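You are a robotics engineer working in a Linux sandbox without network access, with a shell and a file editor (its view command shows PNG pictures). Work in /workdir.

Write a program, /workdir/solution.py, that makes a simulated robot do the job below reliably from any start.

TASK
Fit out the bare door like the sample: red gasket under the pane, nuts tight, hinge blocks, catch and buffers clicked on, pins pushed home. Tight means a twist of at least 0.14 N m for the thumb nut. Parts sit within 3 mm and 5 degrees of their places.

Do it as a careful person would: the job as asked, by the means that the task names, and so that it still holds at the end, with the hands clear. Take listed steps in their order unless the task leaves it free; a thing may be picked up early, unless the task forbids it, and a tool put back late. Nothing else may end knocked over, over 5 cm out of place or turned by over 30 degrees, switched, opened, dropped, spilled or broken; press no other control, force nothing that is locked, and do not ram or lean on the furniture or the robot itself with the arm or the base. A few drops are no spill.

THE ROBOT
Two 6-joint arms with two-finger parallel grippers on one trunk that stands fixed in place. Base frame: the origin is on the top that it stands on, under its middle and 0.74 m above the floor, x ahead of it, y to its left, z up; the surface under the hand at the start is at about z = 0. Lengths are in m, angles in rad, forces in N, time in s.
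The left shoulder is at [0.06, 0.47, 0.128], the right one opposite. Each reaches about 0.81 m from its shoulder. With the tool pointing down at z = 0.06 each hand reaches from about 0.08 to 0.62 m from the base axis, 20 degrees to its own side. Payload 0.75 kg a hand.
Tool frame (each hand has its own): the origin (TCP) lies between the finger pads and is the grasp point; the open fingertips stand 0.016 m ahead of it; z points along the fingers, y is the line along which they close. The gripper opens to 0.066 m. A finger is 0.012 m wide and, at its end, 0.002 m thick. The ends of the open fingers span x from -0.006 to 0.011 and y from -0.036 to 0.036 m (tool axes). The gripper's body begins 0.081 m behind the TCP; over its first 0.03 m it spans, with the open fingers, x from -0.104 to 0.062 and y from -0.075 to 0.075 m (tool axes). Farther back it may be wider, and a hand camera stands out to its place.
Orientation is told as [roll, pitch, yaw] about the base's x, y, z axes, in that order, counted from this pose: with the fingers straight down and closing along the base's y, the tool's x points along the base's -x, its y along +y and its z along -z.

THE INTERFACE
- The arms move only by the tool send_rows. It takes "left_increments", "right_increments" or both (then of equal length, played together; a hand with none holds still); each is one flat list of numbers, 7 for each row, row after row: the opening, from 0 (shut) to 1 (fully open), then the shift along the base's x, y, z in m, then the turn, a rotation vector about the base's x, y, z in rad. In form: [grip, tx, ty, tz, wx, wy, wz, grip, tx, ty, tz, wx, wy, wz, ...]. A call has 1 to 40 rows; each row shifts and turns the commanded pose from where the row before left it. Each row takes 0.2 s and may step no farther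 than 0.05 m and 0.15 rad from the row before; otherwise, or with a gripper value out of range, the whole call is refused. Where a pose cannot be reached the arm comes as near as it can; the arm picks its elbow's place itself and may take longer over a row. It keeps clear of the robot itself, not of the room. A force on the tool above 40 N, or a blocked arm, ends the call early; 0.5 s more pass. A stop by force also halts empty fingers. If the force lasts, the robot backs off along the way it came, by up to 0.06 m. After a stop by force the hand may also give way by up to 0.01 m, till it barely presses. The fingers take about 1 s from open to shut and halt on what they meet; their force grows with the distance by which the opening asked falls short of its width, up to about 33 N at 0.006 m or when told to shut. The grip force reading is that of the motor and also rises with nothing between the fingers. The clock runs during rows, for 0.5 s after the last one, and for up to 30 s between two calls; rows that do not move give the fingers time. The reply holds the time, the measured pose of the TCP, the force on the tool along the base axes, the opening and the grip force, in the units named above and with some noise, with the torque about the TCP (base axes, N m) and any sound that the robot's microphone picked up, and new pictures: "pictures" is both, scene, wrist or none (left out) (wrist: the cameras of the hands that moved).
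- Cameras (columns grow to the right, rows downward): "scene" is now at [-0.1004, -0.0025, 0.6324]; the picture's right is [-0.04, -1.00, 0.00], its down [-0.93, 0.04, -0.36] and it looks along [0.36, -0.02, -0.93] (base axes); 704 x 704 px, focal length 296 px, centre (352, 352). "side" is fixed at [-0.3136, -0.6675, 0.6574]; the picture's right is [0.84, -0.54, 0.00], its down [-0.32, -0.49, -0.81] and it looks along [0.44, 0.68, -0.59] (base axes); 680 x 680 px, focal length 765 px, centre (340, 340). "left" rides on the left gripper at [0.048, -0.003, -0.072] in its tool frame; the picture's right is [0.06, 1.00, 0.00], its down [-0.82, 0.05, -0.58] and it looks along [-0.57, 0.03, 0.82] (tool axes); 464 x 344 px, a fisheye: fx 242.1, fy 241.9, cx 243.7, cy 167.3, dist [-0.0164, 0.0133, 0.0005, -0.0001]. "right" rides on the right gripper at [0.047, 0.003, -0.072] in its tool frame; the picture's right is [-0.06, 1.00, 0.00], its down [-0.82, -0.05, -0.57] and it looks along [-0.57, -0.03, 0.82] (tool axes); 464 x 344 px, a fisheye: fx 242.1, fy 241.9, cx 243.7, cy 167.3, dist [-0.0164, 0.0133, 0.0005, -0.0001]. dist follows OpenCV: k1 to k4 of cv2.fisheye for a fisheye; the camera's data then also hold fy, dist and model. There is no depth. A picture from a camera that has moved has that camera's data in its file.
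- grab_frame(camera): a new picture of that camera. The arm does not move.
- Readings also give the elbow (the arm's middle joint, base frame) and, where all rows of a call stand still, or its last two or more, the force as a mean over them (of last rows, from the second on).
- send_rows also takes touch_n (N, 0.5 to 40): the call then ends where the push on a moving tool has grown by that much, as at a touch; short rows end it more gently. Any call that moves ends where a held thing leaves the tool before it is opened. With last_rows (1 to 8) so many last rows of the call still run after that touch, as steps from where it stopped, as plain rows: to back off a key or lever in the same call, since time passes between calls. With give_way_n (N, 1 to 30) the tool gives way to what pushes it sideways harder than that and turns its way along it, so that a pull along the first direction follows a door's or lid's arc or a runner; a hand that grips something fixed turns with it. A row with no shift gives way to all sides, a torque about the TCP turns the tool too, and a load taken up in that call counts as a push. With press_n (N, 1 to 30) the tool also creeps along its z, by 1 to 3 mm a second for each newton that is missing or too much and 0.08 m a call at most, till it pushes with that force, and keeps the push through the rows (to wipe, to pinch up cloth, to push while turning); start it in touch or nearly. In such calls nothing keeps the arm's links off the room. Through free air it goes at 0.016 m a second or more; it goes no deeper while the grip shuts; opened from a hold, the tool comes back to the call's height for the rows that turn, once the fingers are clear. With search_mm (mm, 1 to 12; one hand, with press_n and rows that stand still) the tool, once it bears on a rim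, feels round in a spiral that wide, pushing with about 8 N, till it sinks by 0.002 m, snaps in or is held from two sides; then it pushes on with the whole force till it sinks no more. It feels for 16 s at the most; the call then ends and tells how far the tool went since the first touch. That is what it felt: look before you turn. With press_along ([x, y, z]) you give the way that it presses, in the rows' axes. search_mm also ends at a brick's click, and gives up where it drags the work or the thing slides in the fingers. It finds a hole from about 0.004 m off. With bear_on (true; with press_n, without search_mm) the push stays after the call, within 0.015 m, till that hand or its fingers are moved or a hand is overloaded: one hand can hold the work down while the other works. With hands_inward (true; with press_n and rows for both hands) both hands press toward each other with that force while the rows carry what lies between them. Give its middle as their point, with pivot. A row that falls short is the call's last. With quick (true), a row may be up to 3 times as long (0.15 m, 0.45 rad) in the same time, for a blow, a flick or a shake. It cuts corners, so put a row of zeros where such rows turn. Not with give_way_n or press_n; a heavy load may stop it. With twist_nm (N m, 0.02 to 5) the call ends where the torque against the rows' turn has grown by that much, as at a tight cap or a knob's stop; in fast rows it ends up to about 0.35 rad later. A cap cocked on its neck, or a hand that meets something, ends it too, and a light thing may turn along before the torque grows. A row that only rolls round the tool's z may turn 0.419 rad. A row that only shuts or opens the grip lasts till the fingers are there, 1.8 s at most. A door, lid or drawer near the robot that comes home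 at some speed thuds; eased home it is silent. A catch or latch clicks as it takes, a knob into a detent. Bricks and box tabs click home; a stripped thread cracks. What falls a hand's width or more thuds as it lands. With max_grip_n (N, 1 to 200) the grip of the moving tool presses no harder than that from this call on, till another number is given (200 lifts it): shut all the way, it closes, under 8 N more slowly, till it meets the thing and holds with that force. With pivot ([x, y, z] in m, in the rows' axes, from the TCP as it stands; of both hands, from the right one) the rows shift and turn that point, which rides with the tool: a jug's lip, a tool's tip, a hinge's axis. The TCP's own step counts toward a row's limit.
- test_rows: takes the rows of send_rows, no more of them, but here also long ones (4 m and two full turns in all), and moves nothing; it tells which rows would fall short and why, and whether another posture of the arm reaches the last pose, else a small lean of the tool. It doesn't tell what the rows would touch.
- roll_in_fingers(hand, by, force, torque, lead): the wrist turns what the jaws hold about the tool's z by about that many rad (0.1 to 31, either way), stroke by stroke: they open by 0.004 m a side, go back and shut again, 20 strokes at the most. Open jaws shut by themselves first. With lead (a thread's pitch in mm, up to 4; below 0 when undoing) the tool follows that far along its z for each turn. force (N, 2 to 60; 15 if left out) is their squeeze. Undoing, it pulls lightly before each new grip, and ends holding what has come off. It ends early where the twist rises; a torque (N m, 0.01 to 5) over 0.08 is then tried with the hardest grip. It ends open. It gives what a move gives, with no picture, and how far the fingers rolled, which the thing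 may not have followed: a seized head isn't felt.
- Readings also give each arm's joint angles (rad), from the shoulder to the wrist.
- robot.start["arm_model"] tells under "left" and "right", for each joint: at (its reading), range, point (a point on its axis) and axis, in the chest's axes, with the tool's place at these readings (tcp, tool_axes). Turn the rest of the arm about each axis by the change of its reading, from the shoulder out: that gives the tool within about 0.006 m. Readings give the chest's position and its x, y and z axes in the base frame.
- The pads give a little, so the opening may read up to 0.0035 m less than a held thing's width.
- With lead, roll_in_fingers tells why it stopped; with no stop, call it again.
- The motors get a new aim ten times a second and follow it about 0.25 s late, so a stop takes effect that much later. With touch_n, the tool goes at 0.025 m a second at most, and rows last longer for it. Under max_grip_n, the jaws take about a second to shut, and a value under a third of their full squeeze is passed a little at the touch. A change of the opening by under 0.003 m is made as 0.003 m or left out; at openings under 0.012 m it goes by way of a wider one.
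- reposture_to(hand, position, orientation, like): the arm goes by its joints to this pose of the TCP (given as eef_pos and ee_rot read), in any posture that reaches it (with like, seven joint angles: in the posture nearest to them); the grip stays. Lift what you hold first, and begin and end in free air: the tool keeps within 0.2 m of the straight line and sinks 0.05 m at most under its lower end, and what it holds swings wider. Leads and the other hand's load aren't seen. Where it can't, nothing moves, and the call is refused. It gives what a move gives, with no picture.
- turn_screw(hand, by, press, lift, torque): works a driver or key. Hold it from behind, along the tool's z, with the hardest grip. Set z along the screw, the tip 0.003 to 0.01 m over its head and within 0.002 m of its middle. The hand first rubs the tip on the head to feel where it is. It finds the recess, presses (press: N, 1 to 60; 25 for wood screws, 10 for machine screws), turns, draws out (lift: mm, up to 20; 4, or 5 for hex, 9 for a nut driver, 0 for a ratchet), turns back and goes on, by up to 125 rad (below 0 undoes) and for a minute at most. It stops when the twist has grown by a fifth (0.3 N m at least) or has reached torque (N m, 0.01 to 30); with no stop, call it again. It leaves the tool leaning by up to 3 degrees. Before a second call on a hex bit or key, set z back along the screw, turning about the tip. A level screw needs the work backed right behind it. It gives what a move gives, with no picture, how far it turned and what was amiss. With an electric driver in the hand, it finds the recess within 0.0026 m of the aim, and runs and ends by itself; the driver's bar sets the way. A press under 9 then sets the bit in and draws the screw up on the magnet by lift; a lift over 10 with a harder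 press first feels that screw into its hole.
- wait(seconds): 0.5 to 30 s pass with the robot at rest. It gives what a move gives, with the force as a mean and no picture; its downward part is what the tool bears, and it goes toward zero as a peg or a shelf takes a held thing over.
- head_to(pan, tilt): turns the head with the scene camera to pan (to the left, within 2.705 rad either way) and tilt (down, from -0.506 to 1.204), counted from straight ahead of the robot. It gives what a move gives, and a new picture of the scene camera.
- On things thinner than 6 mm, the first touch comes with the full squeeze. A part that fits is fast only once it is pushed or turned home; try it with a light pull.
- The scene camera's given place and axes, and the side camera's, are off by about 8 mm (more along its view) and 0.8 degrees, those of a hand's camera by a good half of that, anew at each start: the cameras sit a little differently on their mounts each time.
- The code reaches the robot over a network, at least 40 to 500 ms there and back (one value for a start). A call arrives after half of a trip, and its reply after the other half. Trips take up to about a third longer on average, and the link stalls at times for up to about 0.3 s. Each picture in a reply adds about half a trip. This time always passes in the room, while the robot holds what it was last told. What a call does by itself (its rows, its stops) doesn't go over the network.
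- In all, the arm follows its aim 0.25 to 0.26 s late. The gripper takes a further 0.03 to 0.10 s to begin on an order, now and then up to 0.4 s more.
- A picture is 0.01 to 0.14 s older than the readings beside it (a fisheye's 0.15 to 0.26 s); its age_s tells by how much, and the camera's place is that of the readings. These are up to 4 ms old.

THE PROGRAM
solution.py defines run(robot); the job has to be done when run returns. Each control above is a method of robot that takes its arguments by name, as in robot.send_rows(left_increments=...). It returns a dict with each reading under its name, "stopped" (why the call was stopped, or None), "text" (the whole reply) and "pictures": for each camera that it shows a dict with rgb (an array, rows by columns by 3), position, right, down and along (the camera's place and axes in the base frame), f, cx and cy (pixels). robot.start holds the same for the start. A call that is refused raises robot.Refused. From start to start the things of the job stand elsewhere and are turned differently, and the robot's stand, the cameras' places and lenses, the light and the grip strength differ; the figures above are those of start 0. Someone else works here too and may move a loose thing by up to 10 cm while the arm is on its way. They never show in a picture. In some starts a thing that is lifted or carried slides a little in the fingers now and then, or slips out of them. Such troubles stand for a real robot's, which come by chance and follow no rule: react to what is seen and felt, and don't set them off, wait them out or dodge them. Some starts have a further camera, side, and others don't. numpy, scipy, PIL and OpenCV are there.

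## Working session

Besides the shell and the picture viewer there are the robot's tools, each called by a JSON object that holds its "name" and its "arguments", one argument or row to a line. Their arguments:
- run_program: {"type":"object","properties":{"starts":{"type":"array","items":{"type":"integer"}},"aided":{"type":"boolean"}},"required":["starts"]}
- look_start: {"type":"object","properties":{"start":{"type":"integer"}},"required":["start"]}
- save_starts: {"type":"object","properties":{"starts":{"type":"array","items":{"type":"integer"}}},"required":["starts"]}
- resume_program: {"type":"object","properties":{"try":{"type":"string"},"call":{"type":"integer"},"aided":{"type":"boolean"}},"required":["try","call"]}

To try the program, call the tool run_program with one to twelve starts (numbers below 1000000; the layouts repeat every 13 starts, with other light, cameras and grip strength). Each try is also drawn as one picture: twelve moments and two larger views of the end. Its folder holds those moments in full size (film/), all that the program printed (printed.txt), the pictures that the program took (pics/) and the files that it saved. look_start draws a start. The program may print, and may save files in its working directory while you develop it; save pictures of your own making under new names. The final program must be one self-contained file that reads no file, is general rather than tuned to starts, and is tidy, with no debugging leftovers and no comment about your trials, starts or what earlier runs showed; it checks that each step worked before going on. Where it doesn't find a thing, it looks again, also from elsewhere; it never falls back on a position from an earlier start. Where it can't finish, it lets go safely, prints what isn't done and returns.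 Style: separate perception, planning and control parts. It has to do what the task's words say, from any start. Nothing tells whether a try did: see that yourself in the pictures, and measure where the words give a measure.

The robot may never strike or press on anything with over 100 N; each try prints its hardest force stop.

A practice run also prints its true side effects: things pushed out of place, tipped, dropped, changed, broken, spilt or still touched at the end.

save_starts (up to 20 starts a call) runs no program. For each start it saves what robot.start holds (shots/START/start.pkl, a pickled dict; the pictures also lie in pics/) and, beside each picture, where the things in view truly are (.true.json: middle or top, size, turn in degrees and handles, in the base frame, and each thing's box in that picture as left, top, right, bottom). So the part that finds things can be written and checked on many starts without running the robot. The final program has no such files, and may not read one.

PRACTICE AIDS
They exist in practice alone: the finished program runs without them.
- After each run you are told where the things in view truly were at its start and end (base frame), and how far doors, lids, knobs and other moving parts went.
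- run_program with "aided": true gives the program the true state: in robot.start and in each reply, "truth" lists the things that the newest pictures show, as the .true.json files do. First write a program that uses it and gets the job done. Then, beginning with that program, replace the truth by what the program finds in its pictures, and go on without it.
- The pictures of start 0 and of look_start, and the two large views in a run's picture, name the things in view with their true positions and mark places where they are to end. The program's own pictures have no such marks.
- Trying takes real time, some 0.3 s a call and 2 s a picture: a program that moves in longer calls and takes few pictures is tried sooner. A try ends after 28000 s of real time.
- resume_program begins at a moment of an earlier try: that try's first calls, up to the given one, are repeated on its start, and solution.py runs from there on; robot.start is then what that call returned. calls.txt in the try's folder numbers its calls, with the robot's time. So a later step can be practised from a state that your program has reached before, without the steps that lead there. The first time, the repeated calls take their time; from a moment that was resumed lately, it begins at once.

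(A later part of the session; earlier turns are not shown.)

```bash
cd /workdir && cat src/60_skills.py src/70_job.py src/35_parts.py
```

```text
# ======================================================================================================
# Control: looking about
# ======================================================================================================

class Lookout:
    """Takes the cameras to where they see the door and the parts."""

    # Places (ahead, to the arm's side, up) and turns from which a hand learns where it truly is.
    TOUR = ((0, 0.05, 0.10, -1.4), (-0.02, 0.03, 0.11, -2.8), (0, 0.07, 0.08, 1.3), (0.03, 0.09, 0.07, 0),
            (-0.02, 0.04, 0.07, -0.7))
    # Places on each side of the bench over which a lost part is looked for.
    SWEEP = ((0.06, 0.1), (0.02, 0.26), (0.18, 0.22), (0.32, 0.2), (0.26, 0.38))

    def __init__(self, rig):
        self.rig, self.calibration = rig, rig.calibration
        for arm in rig.arms:
            arm.park()
        picture = self.scene()
        self.door_from_scene(View(picture))
        for arm in rig.arms:
            self.tour(arm)
        self.bench = Bench(picture, self.calibration.door)

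    def scene(self):
        return self.rig.robot.grab_frame(camera="scene")["pictures"]["scene"]

    def door_from_scene(self, view):
        door, score = search_door(view, (0.2, 0), (0.2, 0.25), np.radians(np.arange(-180, 0, 3)))
        note('scene door', score, door[:2, 3] * 1e3, np.degrees(yaw_of(door)))  #DEV
        self.calibration.assume(self.calibration.DOOR, door, 0.01, 0.06)

    def over_door(self, arm, ahead, aside, height, yaw):
        side, shoulder = np.sign(arm.chain.shoulder[1]), arm.chain.shoulder[:2]
        offset = self.calibration.door[:2, 3] + [ahead, side * aside] - shoulder
        return hand_pose(*(shoulder + unit(offset) * min(length(offset), 0.53)), height, side * yaw)

    def tour(self, arm):
        view = arm.look(self.over_door(arm, 0, 0.04, 0.15, 0))
        self.calibration.learn_fingers(view, arm.side, arm.width)
        view.pose = self.calibration.camera(arm.side, arm.joints)
        if not self.search_door(arm, view):
            self.find_door(arm)
        for place in self.TOUR:
            goal = self.over_door(arm, *place)
            if arm.can_follow([goal], arm.opening):
                self.see_door(arm, arm.look(goal), (16, 8, 4, 3))
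        self.feel_floor(arm)
        arm.park()

    def feel_floor(self, arm):
        """Touch the door's floor, to learn how far the fingertips truly reach."""
        def goal():
            spot = min(apply(self.calibration.door, [(u, 0.02, FLOOR_Z) for u in (-0.08, 0.08)]),
                       key=lambda place: length(place - arm.chain.shoulder))
            return hand_pose(*spot, arm.heading(spot)) @ frame(-FINGERTIPS)

        arm.opening = 0.04
        if arm.can_follow([hover(goal()), goal()], 0) and self.see_door(arm, arm.look(hover(goal()), raised(goal(), 0.03))):
            arm.grip(0)
            if arm.touch(raised(goal(), 0.002)):
                arm.overhang = -arm.miss(goal())[2]
            note('OVERHANG', arm.side, '%.1f' % (arm.overhang * 1e3))  #DEV
            arm.move(raised(goal(), 0.025), step=0.01)

    def see_door(self, arm, view, reaches=(8, 4, 3)):
        """Sharpen the door's pose from a hand's picture. False if the door is not where it was."""
        before = inverse(self.calibration.door) @ arm.pose  #DEV
        open_view = view.without(arm.grasp.kind, arm.pose @ arm.held) if arm.grasp else view
        fit = self.calibration.learn_door(open_view, arm.side, arm.joints, reaches)
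        note('  door', 'ok' if fit else 'REJECTED', fs(self.calibration.last), gap(before, inverse(self.calibration.door) @ arm.pose) * 1e3)  #DEV
        view.pose = self.calibration.camera(arm.side, arm.joints)
        return fit is not None

    def look_at_door(self, arm, *goals, **options):
        """Move, and take a picture by which the door, that may have been pushed a little, is placed anew."""
        view = arm.look(*goals, **options)
        self.calibration.doubt(self.calibration.DOOR, 0.002, 0.015)
        if self.see_door(arm, view, (16, 8, 4, 3)):
            return view
        self.calibration.doubt(self.calibration.DOOR, 0.01, 0.06)
        if self.search_door(arm, view):
            return view
        self.find_door(arm)
        view = arm.look(hover(goals[-1], 0.11), goals[-1])
        self.see_door(arm, view)
        return view

    def search_door(self, arm, view):
        door = self.calibration.door
        seen, score = search_door(view, door[:2, 3], (0.06, 0.06), yaw_of(door) + np.radians(np.arange(-16, 17, 2)))
        note('  search door %.2f' % score, gap(door, seen) * 1e3)  #DEV
        if score < 0.15:
            return False
        self.calibration.learn_roughly(arm.side, arm.joints, seen)
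        view.pose = self.calibration.camera(arm.side, arm.joints)
        return self.see_door(arm, view, (16, 8, 4, 3))

    def find_door(self, arm):
        """Look for the door anew from above; if need be, with the head's camera first."""
        self.rig.other(arm).park()
        for attempt, yaw in enumerate((0, -0.8, 0.5)):
            if attempt:
                arm.park()
                self.door_from_scene(View(self.scene()))
            self.calibration.doubt(self.calibration.DOOR, 0.02, 0.12)
            if self.search_door(arm, arm.look(arm.lifted(0.1), self.over_door(arm, 0, 0.04, 0.15, yaw))):
                return
        raise Trouble("the door is not to be found")

    def survey(self):
        for arm in self.rig.arms:
            arm.park()
        self.bench.update(self.scene(), self.calibration.door)

    def locate(self, arm, view, part):
        """The part where a hand's picture truly shows it near its supposed pose, or None."""
        kind, calibration = part.kind, self.calibration
        calibration.assume(calibration.PART, part.pose, 0.004, 1e-4 if kind.round else 0.1)
        lie = inverse(calibration.place(calibration.PART)) @ part.pose
        fit = calibration.learn_part(view, arm.side, arm.joints, kind, lie)
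        pose = calibration.place(calibration.PART) @ lie
        note('  locate', kind.name, part.ground, fs(fit), gap(part.pose, pose) * 1e3)  #DEV
        view.pose = calibration.camera(arm.side, arm.joints)
        return replace(part, pose=pose) if fit and fit.share > 0.5 else None

    def spot(self, arm, view, kind, near):
        """The loose part of a kind that a hand's picture shows closest to a place, or None."""
        door = self.calibration.door
        grounds = ("mat", "steel", "green") if on_door(door, near, 0.1) else ("mat",)
        parts = spot_parts(view, kind, near[:2], (0.12, 0.12), grounds)
        for part in sorted(parts, key=lambda part: length((part.pose[:3, 3] - near)[:2])):
            place = part.pose[:3, 3]
            seated = any(seat.kind.paint == kind.paint and length((apply(door, seat.place) - place)[:2]) < 0.018
                         for seat in self.rig.done)
            if not seated and on_door(door, place) == (part.ground in ("steel", "green")):
                part = self.locate(arm, view, part)
                if part:
                    return part
        return None

    def recognise(self, arm, view, part):
        """The part as a hand's picture shows it, where it is thought to lie or near by; or None."""
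        if part.propped or part.ground == "green":
            return self.locate(arm, view, part) or self.spot(arm, view, part.kind, part.pose[:3, 3])
        return self.spot(arm, view, part.kind, part.pose[:3, 3]) or self.locate(arm, view, part)

    def look_for(self, arm, kind, place):
        """Look down on a place from higher up. Gives the picture and the part in it, or None for either."""
        arm.opening = FULL_OPENING
        route = plan_view(arm, self.bench.stand, place)
        view = route and arm.look(*route)
        return view, view and self.spot(arm, view, kind, place)

    def search(self, kind):
        """Go over the door and the bench with the hands' cameras until a loose part of a kind shows."""
        door = self.calibration.door
        ends = sorted(apply(door, [(u, 0, 0) for u in (-0.07, 0.07)]), key=lambda place: place[1])
        for arm, end in zip(self.rig.arms, ends):
            self.rig.other(arm).park()
            side = np.sign(arm.chain.shoulder[1])
            for place in [end] + [np.array([x, side * y, 0]) for x, y in self.SWEEP]:
                part = self.look_for(arm, kind, place)[1]
                if part:
                    return part
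        raise Trouble(f"no loose {kind.name} is to be found")


# ======================================================================================================
# The job
# ======================================================================================================

class Job:
    """Goes through the seats in their order, and tries again where a step fails."""

    TRIES = 10
    SKILLS = {GASKET: Laying, PANE: Laying, BAR: Laying, NUT: Screwing,
              BLOCK: Clicking, CATCH: Clicking, BUFFER: Clicking, PIN: Pinning}

    def __init__(self, rig):
        self.rig, self.calibration = rig, rig.calibration
        self.lookout = Lookout(rig)
        self.handler = Handler(rig, self.lookout)
        self.wanted = None  # the loose part that is to be taken next, about where it lies
        self.misses = []    # the poses at which parts were looked for in vain

    def nearest_arm(self, place):
        return min(self.rig.arms, key=lambda arm: length(place[:2] - arm.chain.shoulder[:2]))

    def holder(self):
        return next((arm for arm in self.rig.arms if arm.grasp), None)

    def effort(self, arm, part):
        return min(awkwardness(arm, self.handler.stand, part.pose @ grasp.tool) for grasp in grasps_of(part.kind))

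    def taker(self, part):
        """The nearer arm, unless only the other one gets at the part."""
        arm = self.nearest_arm(part.pose[:3, 3])
        other = self.rig.other(arm)
        return other if np.isinf(self.effort(arm, part)) and np.isfinite(self.effort(other, part)) else arm

    def choose(self, kind):
        """The loose part of a kind that is easiest to get at."""
        def missed(part):
            return sum(length((part.pose - pose)[:2, 3]) < 0.03 for pose in self.misses)

        for again in (False, True):
            if again:
                self.lookout.survey()
            parts = [part for part in self.lookout.bench.parts if part.kind is kind and missed(part) < 2]
            if parts:
                return min(parts, key=lambda part: self.effort(self.taker(part), part) + 5 * missed(part))
        return self.lookout.search(kind)

    def fetch(self, seat):
        """Get a part into a hand that can bring it to the seat. Gives that arm."""
        arm = self.holder()
        if not arm:
            self.wanted = self.wanted or self.choose(seat.kind)
            arm = self.taker(self.wanted)
        for _ in range(4):
            if not arm.grasp:
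                self.handler.take(arm, self.wanted)
            self.wanted = None
            if arm.grasp.final and plan_seating(arm, self.handler.stand, self.calibration.door, seat, arm.held):
                return arm
            if self.SKILLS[seat.kind] is Laying:
                break
            taker = self.nearest_arm(apply(self.calibration.door, seat.place))
            self.wanted, arm = self.handler.pass_on(arm, taker), taker
        raise Trouble("no hand can bring it there")

    def regroup(self):
        """After a failed step: free and lift the hands, and see what they still hold."""
        for arm in self.rig.arms:
            here = arm.pose
            if not arm.grasp and arm.opening == 0 and arm.width > 0.003:
                arm.grip(arm.width + 0.01)
            if not arm.grasp and here[2, 3] < CARRY_Z:
                arm.move(raised(here, 0.02), arm.lifted(0.11), step=0.015)
        arm = self.holder()
        if arm:
            self.wanted = None
            self.handler.check_hold(arm, arm.look(raised(arm.pose, 0.01), arm.lifted(0.1), step=0.015))

    def fit(self, seat):
        skill, arm = self.SKILLS[seat.kind](self.rig, self.lookout), None
        self.wanted, self.misses = None, []
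        for attempt in range(self.TRIES):
            try:
                if attempt:
                    self.regroup()
                if not arm:
                    if self.holder() and attempt % 3 == 2:
                        self.wanted = self.handler.put_back(self.holder())
                    holder = self.fetch(seat)
                    skill.put(holder, seat)
                    arm = holder
                skill.finish(arm, seat)
                self.rig.done.append(seat)
                return
            except Trouble as trouble:
                note('TROUBLE', trouble)  #DEV
                print(f"The {seat}: {trouble}.")
                if isinstance(trouble, Lost):
                    self.misses += [self.wanted.pose] if self.wanted and not trouble.part else []
                    arm, self.wanted = None, trouble.part
                    if not trouble.part:
                        self.lookout.bench.parts = []
        raise Trouble(f"the {seat} could not be fitted")

    def work(self):
        try:
            for seat in SEATS:
                if seat not in self.rig.done:  #DEV
                    self.fit(seat)  #DEV
                continue  #DEV
                self.fit(seat)
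        finally:
            if self.holder():
                self.handler.put_back(self.holder())


def run(robot):
    rig = Rig(robot)
    robot.rig = rig  #DEV
    for step in (lambda: Job(rig).work(), *(arm.park for arm in rig.arms)):
        try:
            step()
        except Trouble as trouble:
            print(f"Stopped: {trouble}.")
    missing = [str(seat) for seat in SEATS if seat not in rig.done]
    print("Not done: " + "; ".join(missing) if missing else "The door is fitted out.")


# ======================================================================================================
# Perception: the loose parts and the bench
# ======================================================================================================

def footprints(view, kind, centre, half, cell, height):
    """Outlines on the bench, in m, of the spots above which a thing of this paint and height may stand."""
    grid = bench_grid(centre, half, cell)
    image = view.paint(kind.paint) * view.clear
    levels = {PIN: (0.5,), NUT: (0.9,)}.get(kind, (0.1, 0.5, 0.9))
    cover = 1.0
    for level in levels:
        pixels = view.project(grid + UP * (height + level * kind.size[2]))
        cover = np.minimum(cover, view.sample(image, pixels) * view.shows(pixels, 0))
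    mask = (cover > 0.4).astype(np.uint8)
    bridge = max(1, int((0.006 if kind in (GASKET, PANE) else 0.002) / cell / 2)) * 2 + 1
    mask = cv2.morphologyEx(mask, cv2.MORPH_CLOSE, np.ones((bridge, bridge), np.uint8))
    contours, nesting = cv2.findContours(mask, cv2.RETR_CCOMP, cv2.CHAIN_APPROX_NONE)
    return [grid[contour[:, 0, 1], contour[:, 0, 0], :2] for number, contour in enumerate(contours)
            if len(contour) > 8 and nesting[0, number, 3] < 0]


def head_first(middle, outline):
    """The frame of a pin, from the pose of its middle and its outline."""
    local = apply(inverse(middle), np.c_[outline, np.zeros(len(outline))])
    ends = [np.ptp(local[sign * local[:, 0] > 0.008, 1]) for sign in (-1, 1)]
    return middle @ flat(0, 0, 0, 0 if ends[0] > ends[1] else np.pi) @ flat((PIN_HEAD - PIN.size[0]) / 2, 0)


def ground_round(view, kind, pose, grounds):
    """The paint that surrounds a part in the picture, or None if it is none of the grounds."""
    hull = view.outline(kind, pose)
    ring = np.vstack([np.linspace(a, b, 2 + int(length(b - a)))[1:] for a, b in zip(hull, np.roll(hull, -1, 0))])
    ring = ring + 5 * unit(ring - hull.mean(0))
    clear = view.sample(view.clear, ring) * view.shows(ring, 0)
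    shares = [np.sum(view.sample(view.paint(ground), ring) * clear) / (clear.sum() + 1) for ground in grounds]
    return grounds[np.argmax(shares)] if max(shares) > 0.35 and sum(shares) > 0.55 else None


def spot_parts(view, kind, centre, half, grounds=("mat",)):
    """The parts of a kind that a picture shows within a rectangle, roughly placed, the best match first."""
    grounds = [ground for ground in grounds + ("wood",) * bool(kind.rest) if ground != kind.paint]
    blur = length(view.pose[:3, 3] - np.r_[centre, 0]) / view.focal[0]
    cell, found = float(np.clip(blur / 2, 0.0005, 0.001)), []
    glare = 1.6 * blur * (kind.paint in ("white", "chrome"))
    for ground in grounds:
        lie = kind.lying_on(ground)
        for outline in footprints(view, kind, centre, np.array(half) + kind.size[0] / 2, cell, lie[2, 3]):
            middle, sides, angle = cv2.minAreaRect((1e3 * outline).astype(np.float32))
            size = np.array(kind.size[:2])
            misfit = length((np.sort(sides)[::-1] / 1e3 + cell - glare - size) / (0.0012 + blur + 0.04 * size))
            if misfit < 2.2:
                pose = flat(*np.array(middle) / 1e3, 0, np.radians(angle) + np.pi / 2 * (sides[1] > sides[0]))
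                pose = (head_first(pose, outline) if kind is PIN else pose) @ lie
                if ground_round(view, kind, pose, grounds) == ground:
                    found.append((misfit, Part(kind, pose, ground)))
    return [part for _, part in sorted(found, key=lambda entry: entry[0])]


def fit_pose(view, kind, pose, spread, reaches=(5, 3, 2)):
    """How a part truly lies, as a twist along its own axes from the pose where it is thought to be."""
    def camera_of(twist):
        return inverse(pose @ nudged(np.eye(4), twist)) @ view.pose

    edges = part_edges(kind, camera_of(np.zeros(6))[:3, 3])
    spread = np.r_[spread[:5], 1e-4 if kind.round else spread[5]]
    beyond = "colour" if kind is CATCH else None    # its dark magnet strips are no edges
    return fit_edges(view, edges, camera_of, np.zeros(6), np.diag(spread ** 2), kind.paint, beyond, reaches,
                     0.12 * len(edges[0]))


def pin_shortfall(view, home):
    """How far a pin stands short of its home pose, by where the streaks on its chrome end. None if there is no pin."""
    axis, radius, step = home @ frame((0, 0, PIN.size[2] / 2)), PIN.size[2] / 2, 0.0005
    facing = unit(apply(inverse(axis), view.pose[:3, 3]) * [0, 1, 1])
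    across = np.arange(-10, 11)[:, None] * step
    arc = across * np.cross(facing, (1, 0, 0)) + np.sqrt(radius ** 2 - across ** 2) * facing
    backs = np.arange(-0.006, 0.046, step)
    grey = view.sample(view.rgb.mean(-1), view.project(apply(axis, arc - backs[:, None, None] * [1, 0, 0])))
    streaks = np.abs(np.diff(grey, 2, axis=1)).sum(1)
    ends = np.arange(16, len(backs) - 8)
    before, after = (np.array([streaks[end + first:end + last].mean() for end in ends]) for first, last in ((-8, 0), (0, 8)))
    best = np.argmax((before - after) / (after + 0.3 * streaks.max()))
    return backs[ends[best]] - PIN_HEAD / 2 if before[best] > max(100, 2.5 * after[best]) else None


def on_door(door, points, margin=0.0):
    return np.all(np.abs(apply(inverse(door), points)[..., :2]) < DOOR_HALF + margin, axis=-1)


class Bench:
    """What the head's camera shows: the loose parts and the stand of the sample."""

    CENTRE, HALF = (0.19, 0.0), (0.29, 0.48)

    def __init__(self, picture, door):
        view = View(picture)
        self.camera = self.true_camera(view, door)
        self.parts = []
        self.update(picture, door)
        view.pose = self.camera
        self.stand = self.find_stand(view, door)

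    @staticmethod
    def true_camera(view, door):
        """The camera's pose, corrected by the door's rim."""
        seen = search_door(view, door[:2, 3], (0.04, 0.04), yaw_of(door) + np.radians(np.arange(-4, 5)))[0]
        rough = frame((door - seen)[:3, 3]) @ view.pose
        fit = fit_edges(view, door_edges(window=False), lambda twist: inverse(door) @ nudged(rough, twist), np.zeros(6),
                        np.diag([0.008, 0.008, 0.02, 0.015, 0.015, 0.03]) ** 2, "steel", "mat", (5, 3, 2), 100)
        return nudged(rough, fit.values) if fit else rough

    def patches(self, view, paint, height):
        """The points on the bench, patch by patch, above which a paint shows at some height."""
        grid = bench_grid(self.CENTRE, self.HALF, 0.002)
        mask = (view.sample(view.paint(paint), view.project(grid + UP * height)) > 0.5).astype(np.uint8)
        count, labels = cv2.connectedComponents(cv2.morphologyEx(mask, cv2.MORPH_OPEN, np.ones((3, 3), np.uint8)))
        return [grid[labels == label] for label in range(1, count)]

    def find_stand(self, view, door):
        """The front edge (x) and the two sides (y) of the white stand behind the door."""
        points = np.vstack([patch for patch in self.patches(view, "white", RIM_Z) if len(patch) > 1500])
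        behind = (points[:, 0] > door[0, 3] + 0.05) & (np.abs(points[:, 1] - door[1, 3]) < 0.3)
        points = points[behind & ~on_door(door, points, 0.008)]
        if len(points) < 500:
            return door[0, 3] + 0.13, door[1, 3] - 0.2, door[1, 3] + 0.2
        front = np.percentile(points[:, 0], 1)
        return front, *np.percentile(points[points[:, 0] < front + 0.04, 1], (1, 99))

    def update(self, picture, door):
        """List the parts beside the door. Pins are too thin to be made out from here, but their cradle is not."""
        view = View(picture)
        view.pose = self.camera
        parts = [part for kind in KINDS if kind is not PIN for part in spot_parts(view, kind, self.CENTRE, self.HALF)]
        for patch in self.patches(view, "wood", 0.004):
            if all(65 < side < 125 for side in cv2.minAreaRect((1e3 * patch[:, :2]).astype(np.float32))[1]):
                parts += [Part(PIN, frame(patch.mean(0)) @ PIN.lying_on("wood"), "wood") for _ in range(2)]
        self.parts = [part for part in parts if not on_door(door, part.pose[:3, 3])]

    def forget(self, part):
        """Strike the listed part that is likeliest to be this one."""
        near = [other for other in self.parts
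                if other.kind is part.kind and length((other.pose - part.pose)[:2, 3]) < 0.12]
        if near and part.ground in ("mat", "wood"):
            self.parts.remove(min(near, key=lambda other: length((other.pose - part.pose)[:2, 3])))
```

```bash
cd /workdir && sed -n '/^class Pinning/,$p' old/src_016/65_fitter.py; cat exp/k3.py; cat exp/j3.py; cat src/30_calib.py
```

```text
class Pinning(Handler):
    """The hinge pins. The other hand holds the door down while a pin is pushed."""

    def __init__(self, rig, lookout):
        super().__init__(rig, lookout)
        self.shortfall = 0.0    # how far the pin has still to go

    def hold_door(self, arm, seat, other):
        """Press the door down by its other hinge block, leaning away from the other hand's pose."""
        door, end = self.calibration.door, -np.sign(seat.place[0])
        spot = apply(door, (end * 0.102, seat.place[1], FLOOR_Z + BLOCK.size[2]))
        plan = plan_hold(arm, self.stand, spot, other)
        if not plan:
            raise Trouble("no hand can hold the door down")
        goal, route = plan
        arm.opening = 0
        self.lookout.see_door(arm, arm.look(*route, raised(goal, 0.02)))
        goal = self.calibration.door @ inverse(door) @ goal
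        if not arm.touch(raised(goal, arm.overhang)):
            raise Trouble("the other hand misses the hinge block")
        note('  helper miss', arm.miss(goal) * 1e3, 'F', arm.force)  #DEV
        arm.press(20, unit(0.3 * end * door[:3, 0] - UP), rows=10, bear_on=True)
        note('  helper miss', arm.miss(goal) * 1e3, 'F', arm.force)  #DEV

    def shove(self, arm, along, forces, distance):
        """Push along a direction with one force after the other, until the hand has gone the distance."""
        start = apply(arm.pose, FINGERTIPS)
        for force in forces:
            arm.press(force, along, rows=10)
            note('  shove', force, 'gone %.1f' % (1e3 * (apply(arm.pose, FINGERTIPS) - start) @ along), (apply(arm.pose, FINGERTIPS) - start) * 1e3, 'F', arm.force, 'helper', self.rig.other(arm).force)  #DEV
            if (apply(arm.pose, FINGERTIPS) - start) @ along > distance:
                break
        arm.press(1, along)

    def put(self, arm, seat):
        """Find the hole with the pin's tip, and push the pin in as far as the fingers let it."""
        pose = self.present(arm, seat, (-seat.entry - 0.006, 0, 0))
        self.hold_door(self.rig.other(arm), seat, self.goal(arm, pose @ flat(-seat.entry, 0)))
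        self.glance(arm, arm.pose)
        for trial in self.TRIALS:
            tip, along = apply(arm.held, (PIN_TIP, 0, PIN.size[2] / 2)), (self.calibration.door @ pose)[:3, 0]
            rim = self.goal(arm, pose @ frame((-seat.entry, *trial)))
            arm.aim(rim, tip, -0.004 * along)
            arm.steer(tip, frame(-0.002 * along) @ rim)
            note('  pin before', np.array(trial) * 1e3, arm.miss(rim, tip) * 1e3, 'F', arm.force)  #DEV
            arm.steer(tip, frame(0.005 * along) @ rim)
            note('  pin touch', arm.miss(rim, tip) * 1e3, 'F', arm.force)  #DEV
            self.shove(arm, along, (8, 13, 15), 0.02 + arm.miss(rim, tip)[:3] @ along)
            self.calibration.doubt(self.calibration.DOOR, 0.003, 0.02)
            self.glance(arm, arm.pose)
            self.shortfall = -self.short_of(arm, pose)[0]
            note('  pin short', self.short_of(arm, pose) * 1e3)  #DEV
            if self.shortfall < seat.entry - 0.009:
                self.release(arm)
                return
            arm.move(self.goal(arm, pose @ flat(-seat.entry - 0.007, 0)), step=0.004)
        raise Trouble("it does not go in")

    def finish(self, arm, seat):
        """Push the pin home from behind its head."""
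        helper = self.rig.other(arm)
        for forces in ((12, 15), (14, 20), (18, 25)):
            self.look_over(arm, seat)
            home = self.calibration.door @ seat.pose() @ flat(-0.031, 0, arm.overhang) @ Grasp(PIN).tool
            along = (self.calibration.door @ seat.pose())[:3, 0]
            behind = frame(-(self.shortfall + 0.005) * along) @ home
            if helper.pose[2, 3] > CARRY_Z:
                self.hold_door(helper, seat, behind)
            arm.opening = 0
            arm.move(hover(behind), raised(behind, 0.018), step=0.02)
            arm.aim(behind, FINGERTIPS, 0.005 * UP)
            arm.steer(FINGERTIPS, behind)
            note('  behind', arm.miss(behind) * 1e3, 'F', arm.force)  #DEV
            self.shove(arm, along, forces, self.shortfall + 0.01)
            back = frame(-0.005 * along) @ arm.pose
            arm.move(back, raised(back, 0.03), step=0.008)
            self.shortfall = min(self.measure(arm, seat), seat.entry - 0.012)
            if self.shortfall < 0.002:
                helper.press(1)
                helper.move(raised(helper.pose, 0.03), step=0.012)
                return
        raise Trouble("it does not go home")

    def measure(self, arm, seat):
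        """How far the pin has still to go."""
        plan = plan_pin_view(arm, self.stand, self.calibration.door, seat)
        if not plan:
            raise Trouble("it cannot be looked at")
        arm.opening = FULL_OPENING
        view = self.lookout.look_at_door(arm, *plan[1], plan[0])
        shortfall = pin_shortfall(view, self.calibration.door @ seat.pose())
        note('  SEATED shortfall %.1f' % (shortfall * 1e3))  #DEV
        return shortfall
real_run = run


def run(robot):
    global SPY
    SPY = Spy(robot)
    try:
        rig = Rig(SPY); SPY.rig = rig
        job = Job(rig)
        for i in (0, 1, 2, 3, 8, 9, 15, 16):
            job.fit(SEATS[i])
        for arm in rig.arms: arm.park()
        SPY.grab_frame(camera="scene")
    except Exception:
        note(traceback.format_exc())
    note('END')
real_run = run


def run(robot):
    global SPY
    SPY = Spy(robot)
    try:
        real_run(SPY)
        SPY.grab_frame(camera="scene")
    except Exception:
        note(traceback.format_exc())
    note('END')


# ======================================================================================================
# Perception: where the hands, their cameras and the door truly are
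# ======================================================================================================

class Calibration:
    """A Kalman filter over each arm's joint errors, its camera's mount, the door's pose and that of a part."""

    OFFSETS, SAG, MOUNT, DRIFT = slice(0, 6), 6, slice(7, 13), slice(13, 19)
    ARM_SPREAD = np.r_[0.02, 0.015, 0.015, 0.04, 0.04, 0.04, 0.01, [0.005] * 3, [0.007] * 3,
                       [0.0006] * 3, [0.003] * 3]
    DOOR, PART = np.arange(38, 41), np.arange(41, 44)

    def __init__(self, start):
        self.chains = {side: Chain(start, side) for side in SIDES}
        self.slots = {side: np.arange(19) + 19 * i for i, side in enumerate(SIDES)}
        self.mounts = {side: inverse(read_pose(start, side)) @ View(start["pictures"][side]).pose for side in SIDES}
        self.state = np.zeros(44)
        self.covariance = np.diag(np.r_[self.ARM_SPREAD, self.ARM_SPREAD, np.ones(6)] ** 2)
        self.window_open = True

    @property
    def door(self):
        return self.place(self.DOOR)

    def place(self, thing):
        x, y, yaw = self.state[thing]
        return flat(x, y, 0, yaw)

    def assume(self, thing, pose, spread, turn):
        """Begin anew with the door or a part at about this pose."""
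        self.state[thing] = pose[0, 3], pose[1, 3], yaw_of(pose)
        self.covariance[thing] = self.covariance[:, thing] = 0
        self.doubt(thing, spread, turn)

    def doubt(self, thing, spread, turn):
        self.covariance[thing, thing] += np.array([spread, spread, turn]) ** 2

    def travelled(self, side, joint_change):
        """The small posture-bound part of the error is forgotten as the arm moves on."""
        keep = np.exp(-length(joint_change * [1, 1, 1, 1, 1, 0.3]) / 0.6 - 0.01)
        drift = self.slots[side][self.DRIFT]
        self.state[drift] *= keep
        self.covariance[drift] *= keep
        self.covariance[:, drift] *= keep
        self.covariance[drift, drift] += (1 - keep ** 2) * self.ARM_SPREAD[self.DRIFT] ** 2

    def joint_errors(self, own, joints):
        stretch = np.sin(joints[1] + 0.2) + np.sin(joints[1] + joints[2]) - 1.5
        return own[self.OFFSETS] + own[self.SAG] * stretch * np.eye(6)[1]

    def tool(self, side, joints, own=None):
        own = self.state[self.slots[side]] if own is None else own
        return nudged(self.chains[side].pose(joints + self.joint_errors(own, joints)), own[self.DRIFT])

    def mount(self, side, own=None):
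        own = self.state[self.slots[side]] if own is None else own
        return nudged(self.mounts[side], own[self.MOUNT])

    def camera(self, side, joints):
        return self.tool(side, joints) @ self.mount(side)

    def joints_for(self, side, goal, near):
        """The joint readings at which the tool truly stands at the goal."""
        own = self.state[self.slots[side]]
        true = self.chains[side].solve(nudged(goal, -own[self.DRIFT]), near + self.joint_errors(own, near))
        return true - self.joint_errors(own, true - self.joint_errors(own, near))

    def adopt(self, slots, values, covariance):
        """Take over sharper values for some slots of the state, and let the rest follow."""
        spread = self.covariance[np.ix_(slots, slots)]
        gain = self.covariance[:, slots] @ np.linalg.inv(spread)
        self.state = self.state + gain @ (values - self.state[slots])
        self.covariance = self.covariance - gain @ (spread - covariance) @ gain.T
        self.covariance = (self.covariance + self.covariance.T) / 2

    def learn(self, view, slots, edges, camera_of, *looks, plausible=lambda fit: True):
        """Fit some slots of the state to a picture. None if it does not show what is expected."""
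        fit = fit_edges(view, edges, camera_of, self.state[slots], self.covariance[np.ix_(slots, slots)], *looks)
        self.last = fit  #DEV
        if fit is None or fit.surprise > 50 or not plausible(fit):
            return None
        self.adopt(slots, fit.values, fit.covariance)
        return fit

    def learn_fingers(self, view, side, width):
        return self.learn(view, self.slots[side][self.MOUNT], finger_edges(width),
                          lambda twist: nudged(self.mounts[side], twist), "black", None, (30, 20, 10, 5, 3), 60)

    def seen_from(self, side, joints, thing, lie=np.eye(4)):
        """The slots on which the camera's pose in a thing's frame depends, and that pose as their function."""
        def camera_of(values):
            camera = self.tool(side, joints, values[:19]) @ self.mount(side, values[:19])
            return inverse(flat(*values[19:21], 0, values[21]) @ lie) @ camera

        return np.r_[self.slots[side], thing], camera_of

    def learn_roughly(self, side, joints, seen):
        """Take in that the door seems to stand at about this pose to a hand's camera."""
        slots, camera_of = self.seen_from(side, joints, self.DOOR)
        camera, spread = self.camera(side, joints), self.covariance[np.ix_(slots, slots)]
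        error, rates = slopes(lambda values: gap(seen, camera @ inverse(camera_of(values)))[[0, 1, 5]], self.state[slots])
        gain = spread @ rates.T @ np.linalg.inv(rates @ spread @ rates.T + np.diag([0.004, 0.004, 0.03]) ** 2)
        self.adopt(slots, self.state[slots] - gain @ error, spread - gain @ rates @ spread)

    def learn_door(self, view, side, joints, reaches=(8, 4, 3)):
        def whole(fit):
            shown, support = (counts[:4].reshape(2, 2).sum(1) for counts in (fit.shown, fit.support))
            return not np.any((shown >= 25) & (support < 0.15 * shown))

        slots, camera_of = self.seen_from(side, joints, self.DOOR)
        return self.learn(view, slots, door_edges(self.window_open), camera_of, "steel", "mat", reaches, 30,
                          plausible=whole)

    def learn_part(self, view, side, joints, kind, lie):
        slots, camera_of = self.seen_from(side, joints, self.PART, lie)
        edges = part_edges(kind, camera_of(self.state[slots])[:3, 3])
        return self.learn(view, slots, edges, camera_of, kind.paint, None, (6, 3, 2), 0.25 * len(edges[0]))


def read_pose(reply, side):
    turn = Rotation.from_euler("xyz", reply[side + "_ee_rot"]).as_matrix()
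    return frame(reply[side + "_eef_pos"], turn) @ FINGERS_DOWN
```

```bash
cd /workdir && for s in 45 42; do echo == $s; awk '/TAKE.*hinge pin/{f=1} f' runs/016_start$s/notes.txt | grep -v "door ok\|dip\|held " | head -60 | cut -c1-200; done; cat /tmp/t4.py; ./py /tmp/t4.py 016_45 1087 1090 left
```

```text
== 45
[981 1558s] TAKE right hinge pin [ 359.7 -179.4   14.0]
[983 1566s]   locate hinge pin wood sur 1 share 0.99 17/17 1/1 13/13 1/2 17/17 8/8 53/53 52/52 1/1 11/11 3/3 [   0.2    0.2    0.0    0.0    0.0 -104.8]
[985 1566s]   grasp turn 0 lean 0.3 crowd 0.02 1
[987 1578s]   locate hinge pin wood sur 2 share 0.82 7/18 0/2 0/4 0/2 13/18 0/2 10/10 2/2 49/51 0/2 12/12 0/2 51/51 [ 0.3 -1.4  0.0  0.0  0.0 -2.8]
[991 1583s]   gripped w 4.5 miss [ 1.0 -2.6 -0.2 -9.0 -9.7  4.0] F [-3.1 -3.4  2.3]
[992 1584s] PLACE right hinge pin at (8, 0) mm on the door
[998 1600s]   lower [  0.1   1.3  19.1] F [-0.1  1.2  1.6]
[999 1602s]   lower [ 0.2 -0.5 12.3] F [-0.3  1.3  2.6]
[1000 1603s]   lower [-0.2 -0.8  4.9] F [ 0.7  1.0  2.5]
[1001 1604s]   lower [-1.7 -0.9 -2.2] F [ 0.5 -0.8  1.8]
[1006 1618s] TAKE left hinge pin [ 188.8   62.3   12.0]
[1008 1624s]   locate hinge pin green sur 0 share 0.98 18/18 3/3 2/2 3/3 18/18 3/3 8/8 3/3 50/50 12/15 1/1 50/50 [ 0.1  0.7  0.0 -0.0 -0.0 -3.0]
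[1009 1624s]   grasp turn 0 lean 0.0 crowd 0.34 1
[1010 1626s]   locate hinge pin green sur 5 share 0.89 15/19 1/3 1/1 0/3 15/19 4/4 6/6 4/4 49/49 0/1 10/14 0/1 49/49 [-0.0 -0.1  0.0  0.0 -0.0  1.4]
[1016 1633s]   gripped w 4.8 miss [ 3.5  1.9 -1.4  8.4  2.6  1.0] F [-1.7  2.9 16.0]
[1018 1635s] PLACE left hinge pin at (-80, 52) mm on the door
[1026 1650s]   helper miss [ -2.4  -0.7  -1.7 -14.7 -12.4   3.6] F [-0.7 -6.3 12.0]
[1027 1653s]   helper miss [ -3.6  -6.7  -2.0 -73.2  10.4   4.2] F [ -6.6 -13.7  23.3]
[1031 1658s]   pin before [ 0.0  0.0] [ 1.6  1.5 -0.3 21.5  0.7 -3.6] F [ 3.2 -4.8 -1.4]
[1032 1659s]   pin touch [-0.9 -4.0  1.0 -5.1 12.1 -0.6] F [-1.8  0.3  1.0]
[1033 1661s]   shove 8 gone 7.1 [ 3.3  6.3 -2.2] F [  3.3 -12.8   0.9] helper [ -5.0 -16.7  28.2]
[1034 1664s]   shove 13 gone 8.3 [ 3.1  7.7 -1.7] F [  3.2 -19.0  -1.9] helper [ -4.2 -12.1  26.9]
[1035 1667s]   shove 15 gone 17.5 [ 7.0 16.1 -0.2] F [  0.8 -13.8   0.1] helper [ -5.0 -13.7  26.1]
[1037 1670s]   pin short [-14.3   0.6  -1.5]
[1042 1677s]   behind [ 0.5  0.2 -0.6  4.2 -2.3 -3.4] F [ 0.4 -0.3  1.4]
[1043 1680s]   shove 12 gone 21.5 [ 5.5 21.1 -4.1] F [  3.0 -14.4  -1.7] helper [ -4.6 -14.2  26.6]
[1044 1682s]   shove 15 gone 22.2 [ 3.7 22.6 -2.4] F [  2.0 -21.3  -3.6] helper [ -3.3 -10.4  25.1]
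[1048 1690s]   SEATED shortfall -0.2
[1051 1703s] TAKE right hinge pin [ 359.7 -179.4   14.0]
[1055 1708s]   locate hinge pin wood sur 1 share 0.98 4/4 2/4 17/17 0/1 8/8 6/6 18/18 1/1 8/8 6/6 53/53 52/52 [ -0.6  -0.1  -0.0   0.0   0.0 -83.2]
[1057 1708s]   grasp turn 0 lean -0.6 crowd 0.04 1
[1058 1714s]   locate hinge pin wood sur 0 share 0.83 15/20 0/3 0/3 16/20 0/4 0/4 0/4 45/45 4/4 6/6 4/4 45/45 [ 0.1 -0.2 -0.0  0.0  0.0  1.5]
[1061 1717s]   gripped w 4.2 miss [ 0.9  1.5  1.1 -1.0 -4.5 -3.5] F [-0.1  0.6  3.0]
[1062 1719s] PLACE right hinge pin at (8, 0) mm on the door
[1067 1728s]   lower [-0.9  0.5 17.7] F [-0.6 -5.7  1.1]
[1068 1730s]   lower [-0.5 -0.4 11.7] F [ 0.5  0.8  2.8]
[1069 1731s]   lower [ 0.8 -0.5  5.0] F [ 0.2  0.8  1.6]
[1070 1732s]   lower [-1.3  0.7 -0.8] F [-0.3 -5.3  2.6]
[1072 1735s] TAKE right hinge pin [ 189.6   66.8   12.0]
[1076 1738s]   locate hinge pin green sur 4 share 1.00 18/18 3/3 2/2 3/3 18/18 3/3 8/8 3/3 50/50 1/1 14/14 1/1 50/50 [  5.0  -4.0  -0.0   0.0  -0.0 -72.0]
[1077 1738s]   grasp turn 0 lean 0.0 crowd 0.18 1
[1078 1740s]   locate hinge pin green sur 3 share 0.95 19/19 3/3 1/3 16/19 4/4 7/7 3/3 50/50 0/1 13/14 0/1 50/50 [-0.1  0.2  0.0 -0.0 -0.0  0.2]
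[1085 1748s]   gripped w 4.8 miss [ 4.3 -0.7  1.6 12.9 19.3 -2.8] F [-3.0  0.8 10.4]
[1087 1750s] PLACE right hinge pin at (80, 52) mm on the door
[1090 1754s] TROUBLE no hand can hold the door down
[1092 1756s] PLACE right hinge pin at (80, 52) mm on the door
[1095 1759s] TROUBLE no hand can hold the door down
[1103 1773s] TAKE left hinge pin [ 190.8   64.9   11.9]
[1105 1778s]   locate hinge pin green sur 1 share 1.00 18/18 3/3 2/2 2/2 19/19 3/3 8/8 3/3 50/50 1/1 14/14 1/1 50/50 [ 0.7 -1.2  0.0 -0.0  0.0 -8.2]
[1106 1778s]   grasp turn 0 lean 0.0 crowd 0.15 1
[1107 1780s]   locate hinge pin green sur 3 share 0.96 19/19 3/3 1/3 17/19 4/4 6/6 4/4 49/49 0/1 13/14 0/1 49/49 [-0.3  0.3  0.0 -0.0  0.0 -2.8]
[1113 1786s]   gripped w 4.8 miss [ 3.4  1.0 -1.7  9.9 -6.5 -0.8] F [-4.0  9.0 16.1]
[1115 1788s] PLACE left hinge pin at (80, 52) mm on the door
[1118 1792s] TROUBLE no hand can hold the door down
[1120 1794s] PLACE left hinge pin at (80, 52) mm on the door
[1123 1798s] TROUBLE no hand can hold the door down
[1125 1800s] PLACE left hinge pin at (80, 52) mm on the door
[1128 1803s] TROUBLE no hand can hold the door down
[1135 1812s] TAKE left hinge pin [ 189.0   65.3   11.8]
[1137 1814s]   locate hinge pin green sur 0 share 1.00 18/18 3/3 2/2 3/3 18/18 3/3 8/8 3/3 50/50 1/1 14/14 1/1 50/50 [ 1.3 -0.2  0.0 -0.0 -0.0 -4.2]
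== 42
[1176 1789s] TAKE right hinge pin [ 371.8 -182.0   14.0]
[1178 1797s]   locate hinge pin wood sur 1 share 0.98 18/18 14/14 0/1 17/17 6/7 0/1 53/53 52/52 1/1 11/11 3/3 [  0.1   0.2   0.0   0.0   0.0  72.0]
[1180 1797s]   grasp turn 0 lean 0.0 crowd 0.01 1
[1182 1809s]   locate hinge pin wood sur 7 share 0.88 14/19 0/3 0/1 0/3 11/19 4/4 6/6 4/4 49/49 2/2 12/12 1/1 50/50 [-1.5 -0.8 -0.0  0.0  0.0 13.4]
[1185 1813s]   gripped w 4.9 miss [ 1.5  0.1  2.3  4.3 -9.2 -1.8] F [ 1.4 -0.1  3.4]
[1186 1814s] PLACE right hinge pin at (8, 0) mm on the door
[1190 1824s]   lower [-1.1 -0.2 20.9] F [ 0.9  0.7  1.7]
[1191 1825s]   lower [-0.3 -0.5 13.5] F [-0.6  2.1  2.0]
[1192 1826s]   lower [ 0.2  0.3  6.6] F [ 0.8  1.5  2.1]
[1193 1828s]   lower [ 0.1 -0.0  0.4] F [ 0.0  1.0  2.7]
[1194 1828s]   lower [-0.6 -0.6 -2.2] F [ 0.2  2.3  1.8]
[1197 1836s] TAKE left hinge pin [ 182.9   82.8   12.0]
[1199 1841s]   locate hinge pin green sur 1 share 1.00 18/18 3/3 2/2 2/2 19/19 3/3 8/8 3/3 50/50 1/1 14/14 1/1 50/50 [-1.6 -1.2 -0.0 -0.0  0.0 10.7]
[1200 1841s]   grasp turn 0 lean 0.0 crowd 0.18 1
[1201 1843s]   locate hinge pin green sur 2 share 0.94 19/19 3/3 3/3 19/19 4/4 6/6 4/4 49/49 0/1 12/14 0/1 42/49 [-0.0  0.2 -0.0  0.0  0.0  0.2]
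[1205 1848s]   gripped w 8.5 miss [ -6.8   0.5  -0.7  17.6 -12.7  -6.2] F [ 3.0 -0.3  7.1]
[1207 1850s] PLACE left hinge pin at (-80, 52) mm on the door
[1215 1869s]   helper miss [-0.8 -1.5 -3.0 -1.0  0.2  1.8] F [-1.4 -4.0  9.4]
[1216 1871s]   helper miss [ -1.6  -3.0  -3.1 -29.3   7.9   4.1] F [ -4.7 -12.4  24.5]
[1220 1876s]   pin before [ 0.0  0.0] [ 0.5  1.7 -0.2 10.9  1.1  0.1] F [ 1.9 -5.3 -2.1]
[1221 1877s]   pin touch [ -0.8  -5.1   1.6 -22.0   7.4  -2.5] F [ 0.8 -1.4 -0.6]
[1222 1880s]   shove 8 gone 5.4 [ 0.4  5.4 -1.4] F [  4.0 -13.3  -0.5] helper [ -4.3 -11.0  24.8]
[1223 1882s]   shove 13 gone 9.6 [-1.8 10.0 -0.2] F [  3.4 -16.6  -1.4] helper [-4.7 -8.1 24.1]
[1224 1885s]   shove 15 gone 21.0 [  0.4  21.2   1.8] F [  4.0 -18.5  -1.0] helper [-1.5 -5.8 22.5]
[1226 1888s]   pin short [-14.7   0.6  -1.4]
[1231 1896s]   behind [-0.3 -0.8  0.9 -0.2 -0.5  4.9] F [-0.5  1.2  2.2]
[1232 1899s]   shove 12 gone 20.8 [-0.1 21.1 -2.9] F [  4.3 -15.7  -3.4] helper [-3.7 -6.7 24.4]
[1233 1901s]   shove 15 gone 22.0 [-1.7 22.5 -1.7] F [  3.0 -20.2  -4.1] helper [-2.9 -5.3 24.2]
[1237 1909s]   SEATED shortfall -0.2
[1240 1921s] TAKE right hinge pin [ 371.8 -182.0   14.0]
[1244 1928s]   locate hinge pin wood sur 1 share 0.98 17/17 4/4 1/3 16/18 5/5 9/9 1/1 51/51 5/5 10/10 1/1 51/51 [ -0.0  -0.2  -0.0   0.0   0.0 -76.9]
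[1246 1928s]   grasp turn 0 lean -0.6 crowd 0.00 1
[1247 1934s]   locate hinge pin wood sur 3 share 0.86 17/20 0/3 0/3 20/21 1/4 0/4 0/4 44/44 4/4 4/6 4/4 43/43 [-0.3  4.0 -0.0  0.0  0.0 -6.8]
[1250 1938s]   gripped w 4.7 miss [ 0.2 -0.0  1.6 -2.0 -0.0 -3.1] F [ 1.8 -0.3  0.9]
[1251 1940s] PLACE right hinge pin at (8, 0) mm on the door
[1256 1949s]   lower [-0.9 -0.1 19.8] F [ 0.8  0.4  1.2]
[1257 1950s]   lower [-0.3 -1.0 13.1] F [ 0.1  0.9  1.7]
[1258 1951s]   lower [ 0.5 -0.7  5.6] F [-0.3  1.1  3.1]
[1259 1953s]   lower [-1.0  1.0  0.2] F [ 0.5  0.3  3.2]
[1260 1953s]   lower [-0.9  1.0 -0.3] F [ 0.6  0.0  5.0]
[1264 1963s] TAKE left hinge pin [ 183.5   85.4   12.0]
[1266 1968s]   locate hinge pin green sur 1 share 1.00 18/18 3/3 2/2 2/2 19/19 3/3 8/8 3/3 50/50 1/1 14/14 1/1 50/50 [ 0.2 -1.9  0.0  0.0  0.0  0.3]
[1267 1968s]   grasp turn 0 lean 0.0 crowd 0.12 1
[1268 1970s]   locate hinge pin green sur 3 share 0.95 17/19 1/3 3/3 19/19 4/4 6/6 4/4 49/49 1/1 13/14 0/1 47/49 [-0.1  0.6  0.0  0.0  0.0  1.5]
[1274 1976s]   gripped w 4.9 miss [-1.7  1.0 -1.2 11.3 -8.4 -4.8] F [  2.5   3.4  11.5]
[1276 1978s] PLACE left hinge pin at (80, 52) mm on the door
[1279 1982s] TROUBLE no hand can hold the door down
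[1281 1985s] PLACE left hinge pin at (80, 52) mm on the door
[1284 1988s] TROUBLE no hand can hold the door down
[1291 1998s] TAKE left hinge pin [ 185.3   83.4   12.0]
[1293 1999s]   locate hinge pin green sur 0 share 1.00 18/18 3/3 2/2 3/3 18/18 3/3 8/8 3/3 50/50 1/1 14/14 1/1 50/50 [-0.4 -1.1  0.0  0.0  0.0  3.2]
[1294 1999s]   grasp turn 0 lean 0.0 crowd 0.12 1
[1295 2000s]   locate hinge pin green sur 3 share 0.95 16/19 0/3 3/3 19/19 4/4 6/6 4/4 49/49 0/1 13/14 0/1 49/49 [-0.2  0.6 -0.0 -0.0  0.0 -0.2]
[1301 2008s]   gripped w 4.9 miss [ -5.5   1.6  -0.9  22.3  -8.4 -10.6] F [ 1.9 -1.1  9.2]
[1303 2009s] PLACE left hinge pin at (80, 52) mm on the door
[1306 2014s] TROUBLE no hand can hold the door down
[1308 2016s] PLACE left hinge pin at (80, 52) mm on the door
[1311 2019s] TROUBLE no hand can hold the door down
[1313 2022s] PLACE left hinge pin at (80, 52) mm on the door
[1316 2025s] TROUBLE no hand can hold the door down
import sys; sys.path.insert(0,'/workdir/tools')
from lg import *
import re
run,a,b,side=sys.argv[1],int(sys.argv[2]),int(sys.argv[3]),sys.argv[4]
L=load(run.replace('_','_start')); st=start_of(L); ch=Chain(st,side)
cur=None
for e in L:
    r=e['r']
    if side+'_eef_pos' in r:
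        cur=read_pose(r,side)
        if a-3<=e['n']<=b: print(e['n'],'at',cur[:3,3]*1e3,'lean %.2f'%np.arccos(-cur[2,2]),'yaw %4.0f'%np.degrees(yaw_of(cur@FINGERS_DOWN)),np.array(r[side+'_joint angles'])*10)
    if e['name']=='test_rows' and a<=e['n']<=b and side+'_increments' in e['kw']:
        p=cur.copy(); ps=[]
        for row in np.array(e['kw'][side+'_increments']).reshape(-1,7): p=nudged(p,row[1:]); ps.append(p)
        g=ps[-min(5,len(ps))]; w=apply(g,(0,0,-0.2))[:2]-ch.shoulder[:2]
        m=re.search(r'short: row ([\d, ]+)\(row \d+: ([^;]*);.*?short by ([\d.]+) m and ([\d.]+)',r['text'])
        print(e['n'],'n',len(ps),g[:3,3]*1e3,'lean %.2f'%np.arccos(-g[2,2]),'yaw %4.0f'%np.degrees(yaw_of(g@FINGERS_DOWN)),'wrist r %.0f'%(length(w)*1e3), m.groups() if m else 'OK')
1084 at [ 305.4  613.5  203.7] lean 0.10 yaw   32 [-6.0 -2.6  0.0 19.3  1.0 14.5 -0.5]
1085 at [ 305.4  613.5  203.7] lean 0.10 yaw   32 [-6.0 -2.6  0.0 19.3  1.0 14.5 -0.5]
1086 at [ 305.4  613.5  203.7] lean 0.10 yaw   32 [-6.0 -2.6  0.0 19.3  1.0 14.5 -0.5]
1089 at [ 305.3  613.6  203.7] lean 0.10 yaw   32 [-6.0 -2.6  0.0 19.3  1.0 14.5 -0.5]
1090 at [ 305.3  613.6  203.7] lean 0.10 yaw   32 [-6.0 -2.6  0.0 19.3  1.0 14.5 -0.5]
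```

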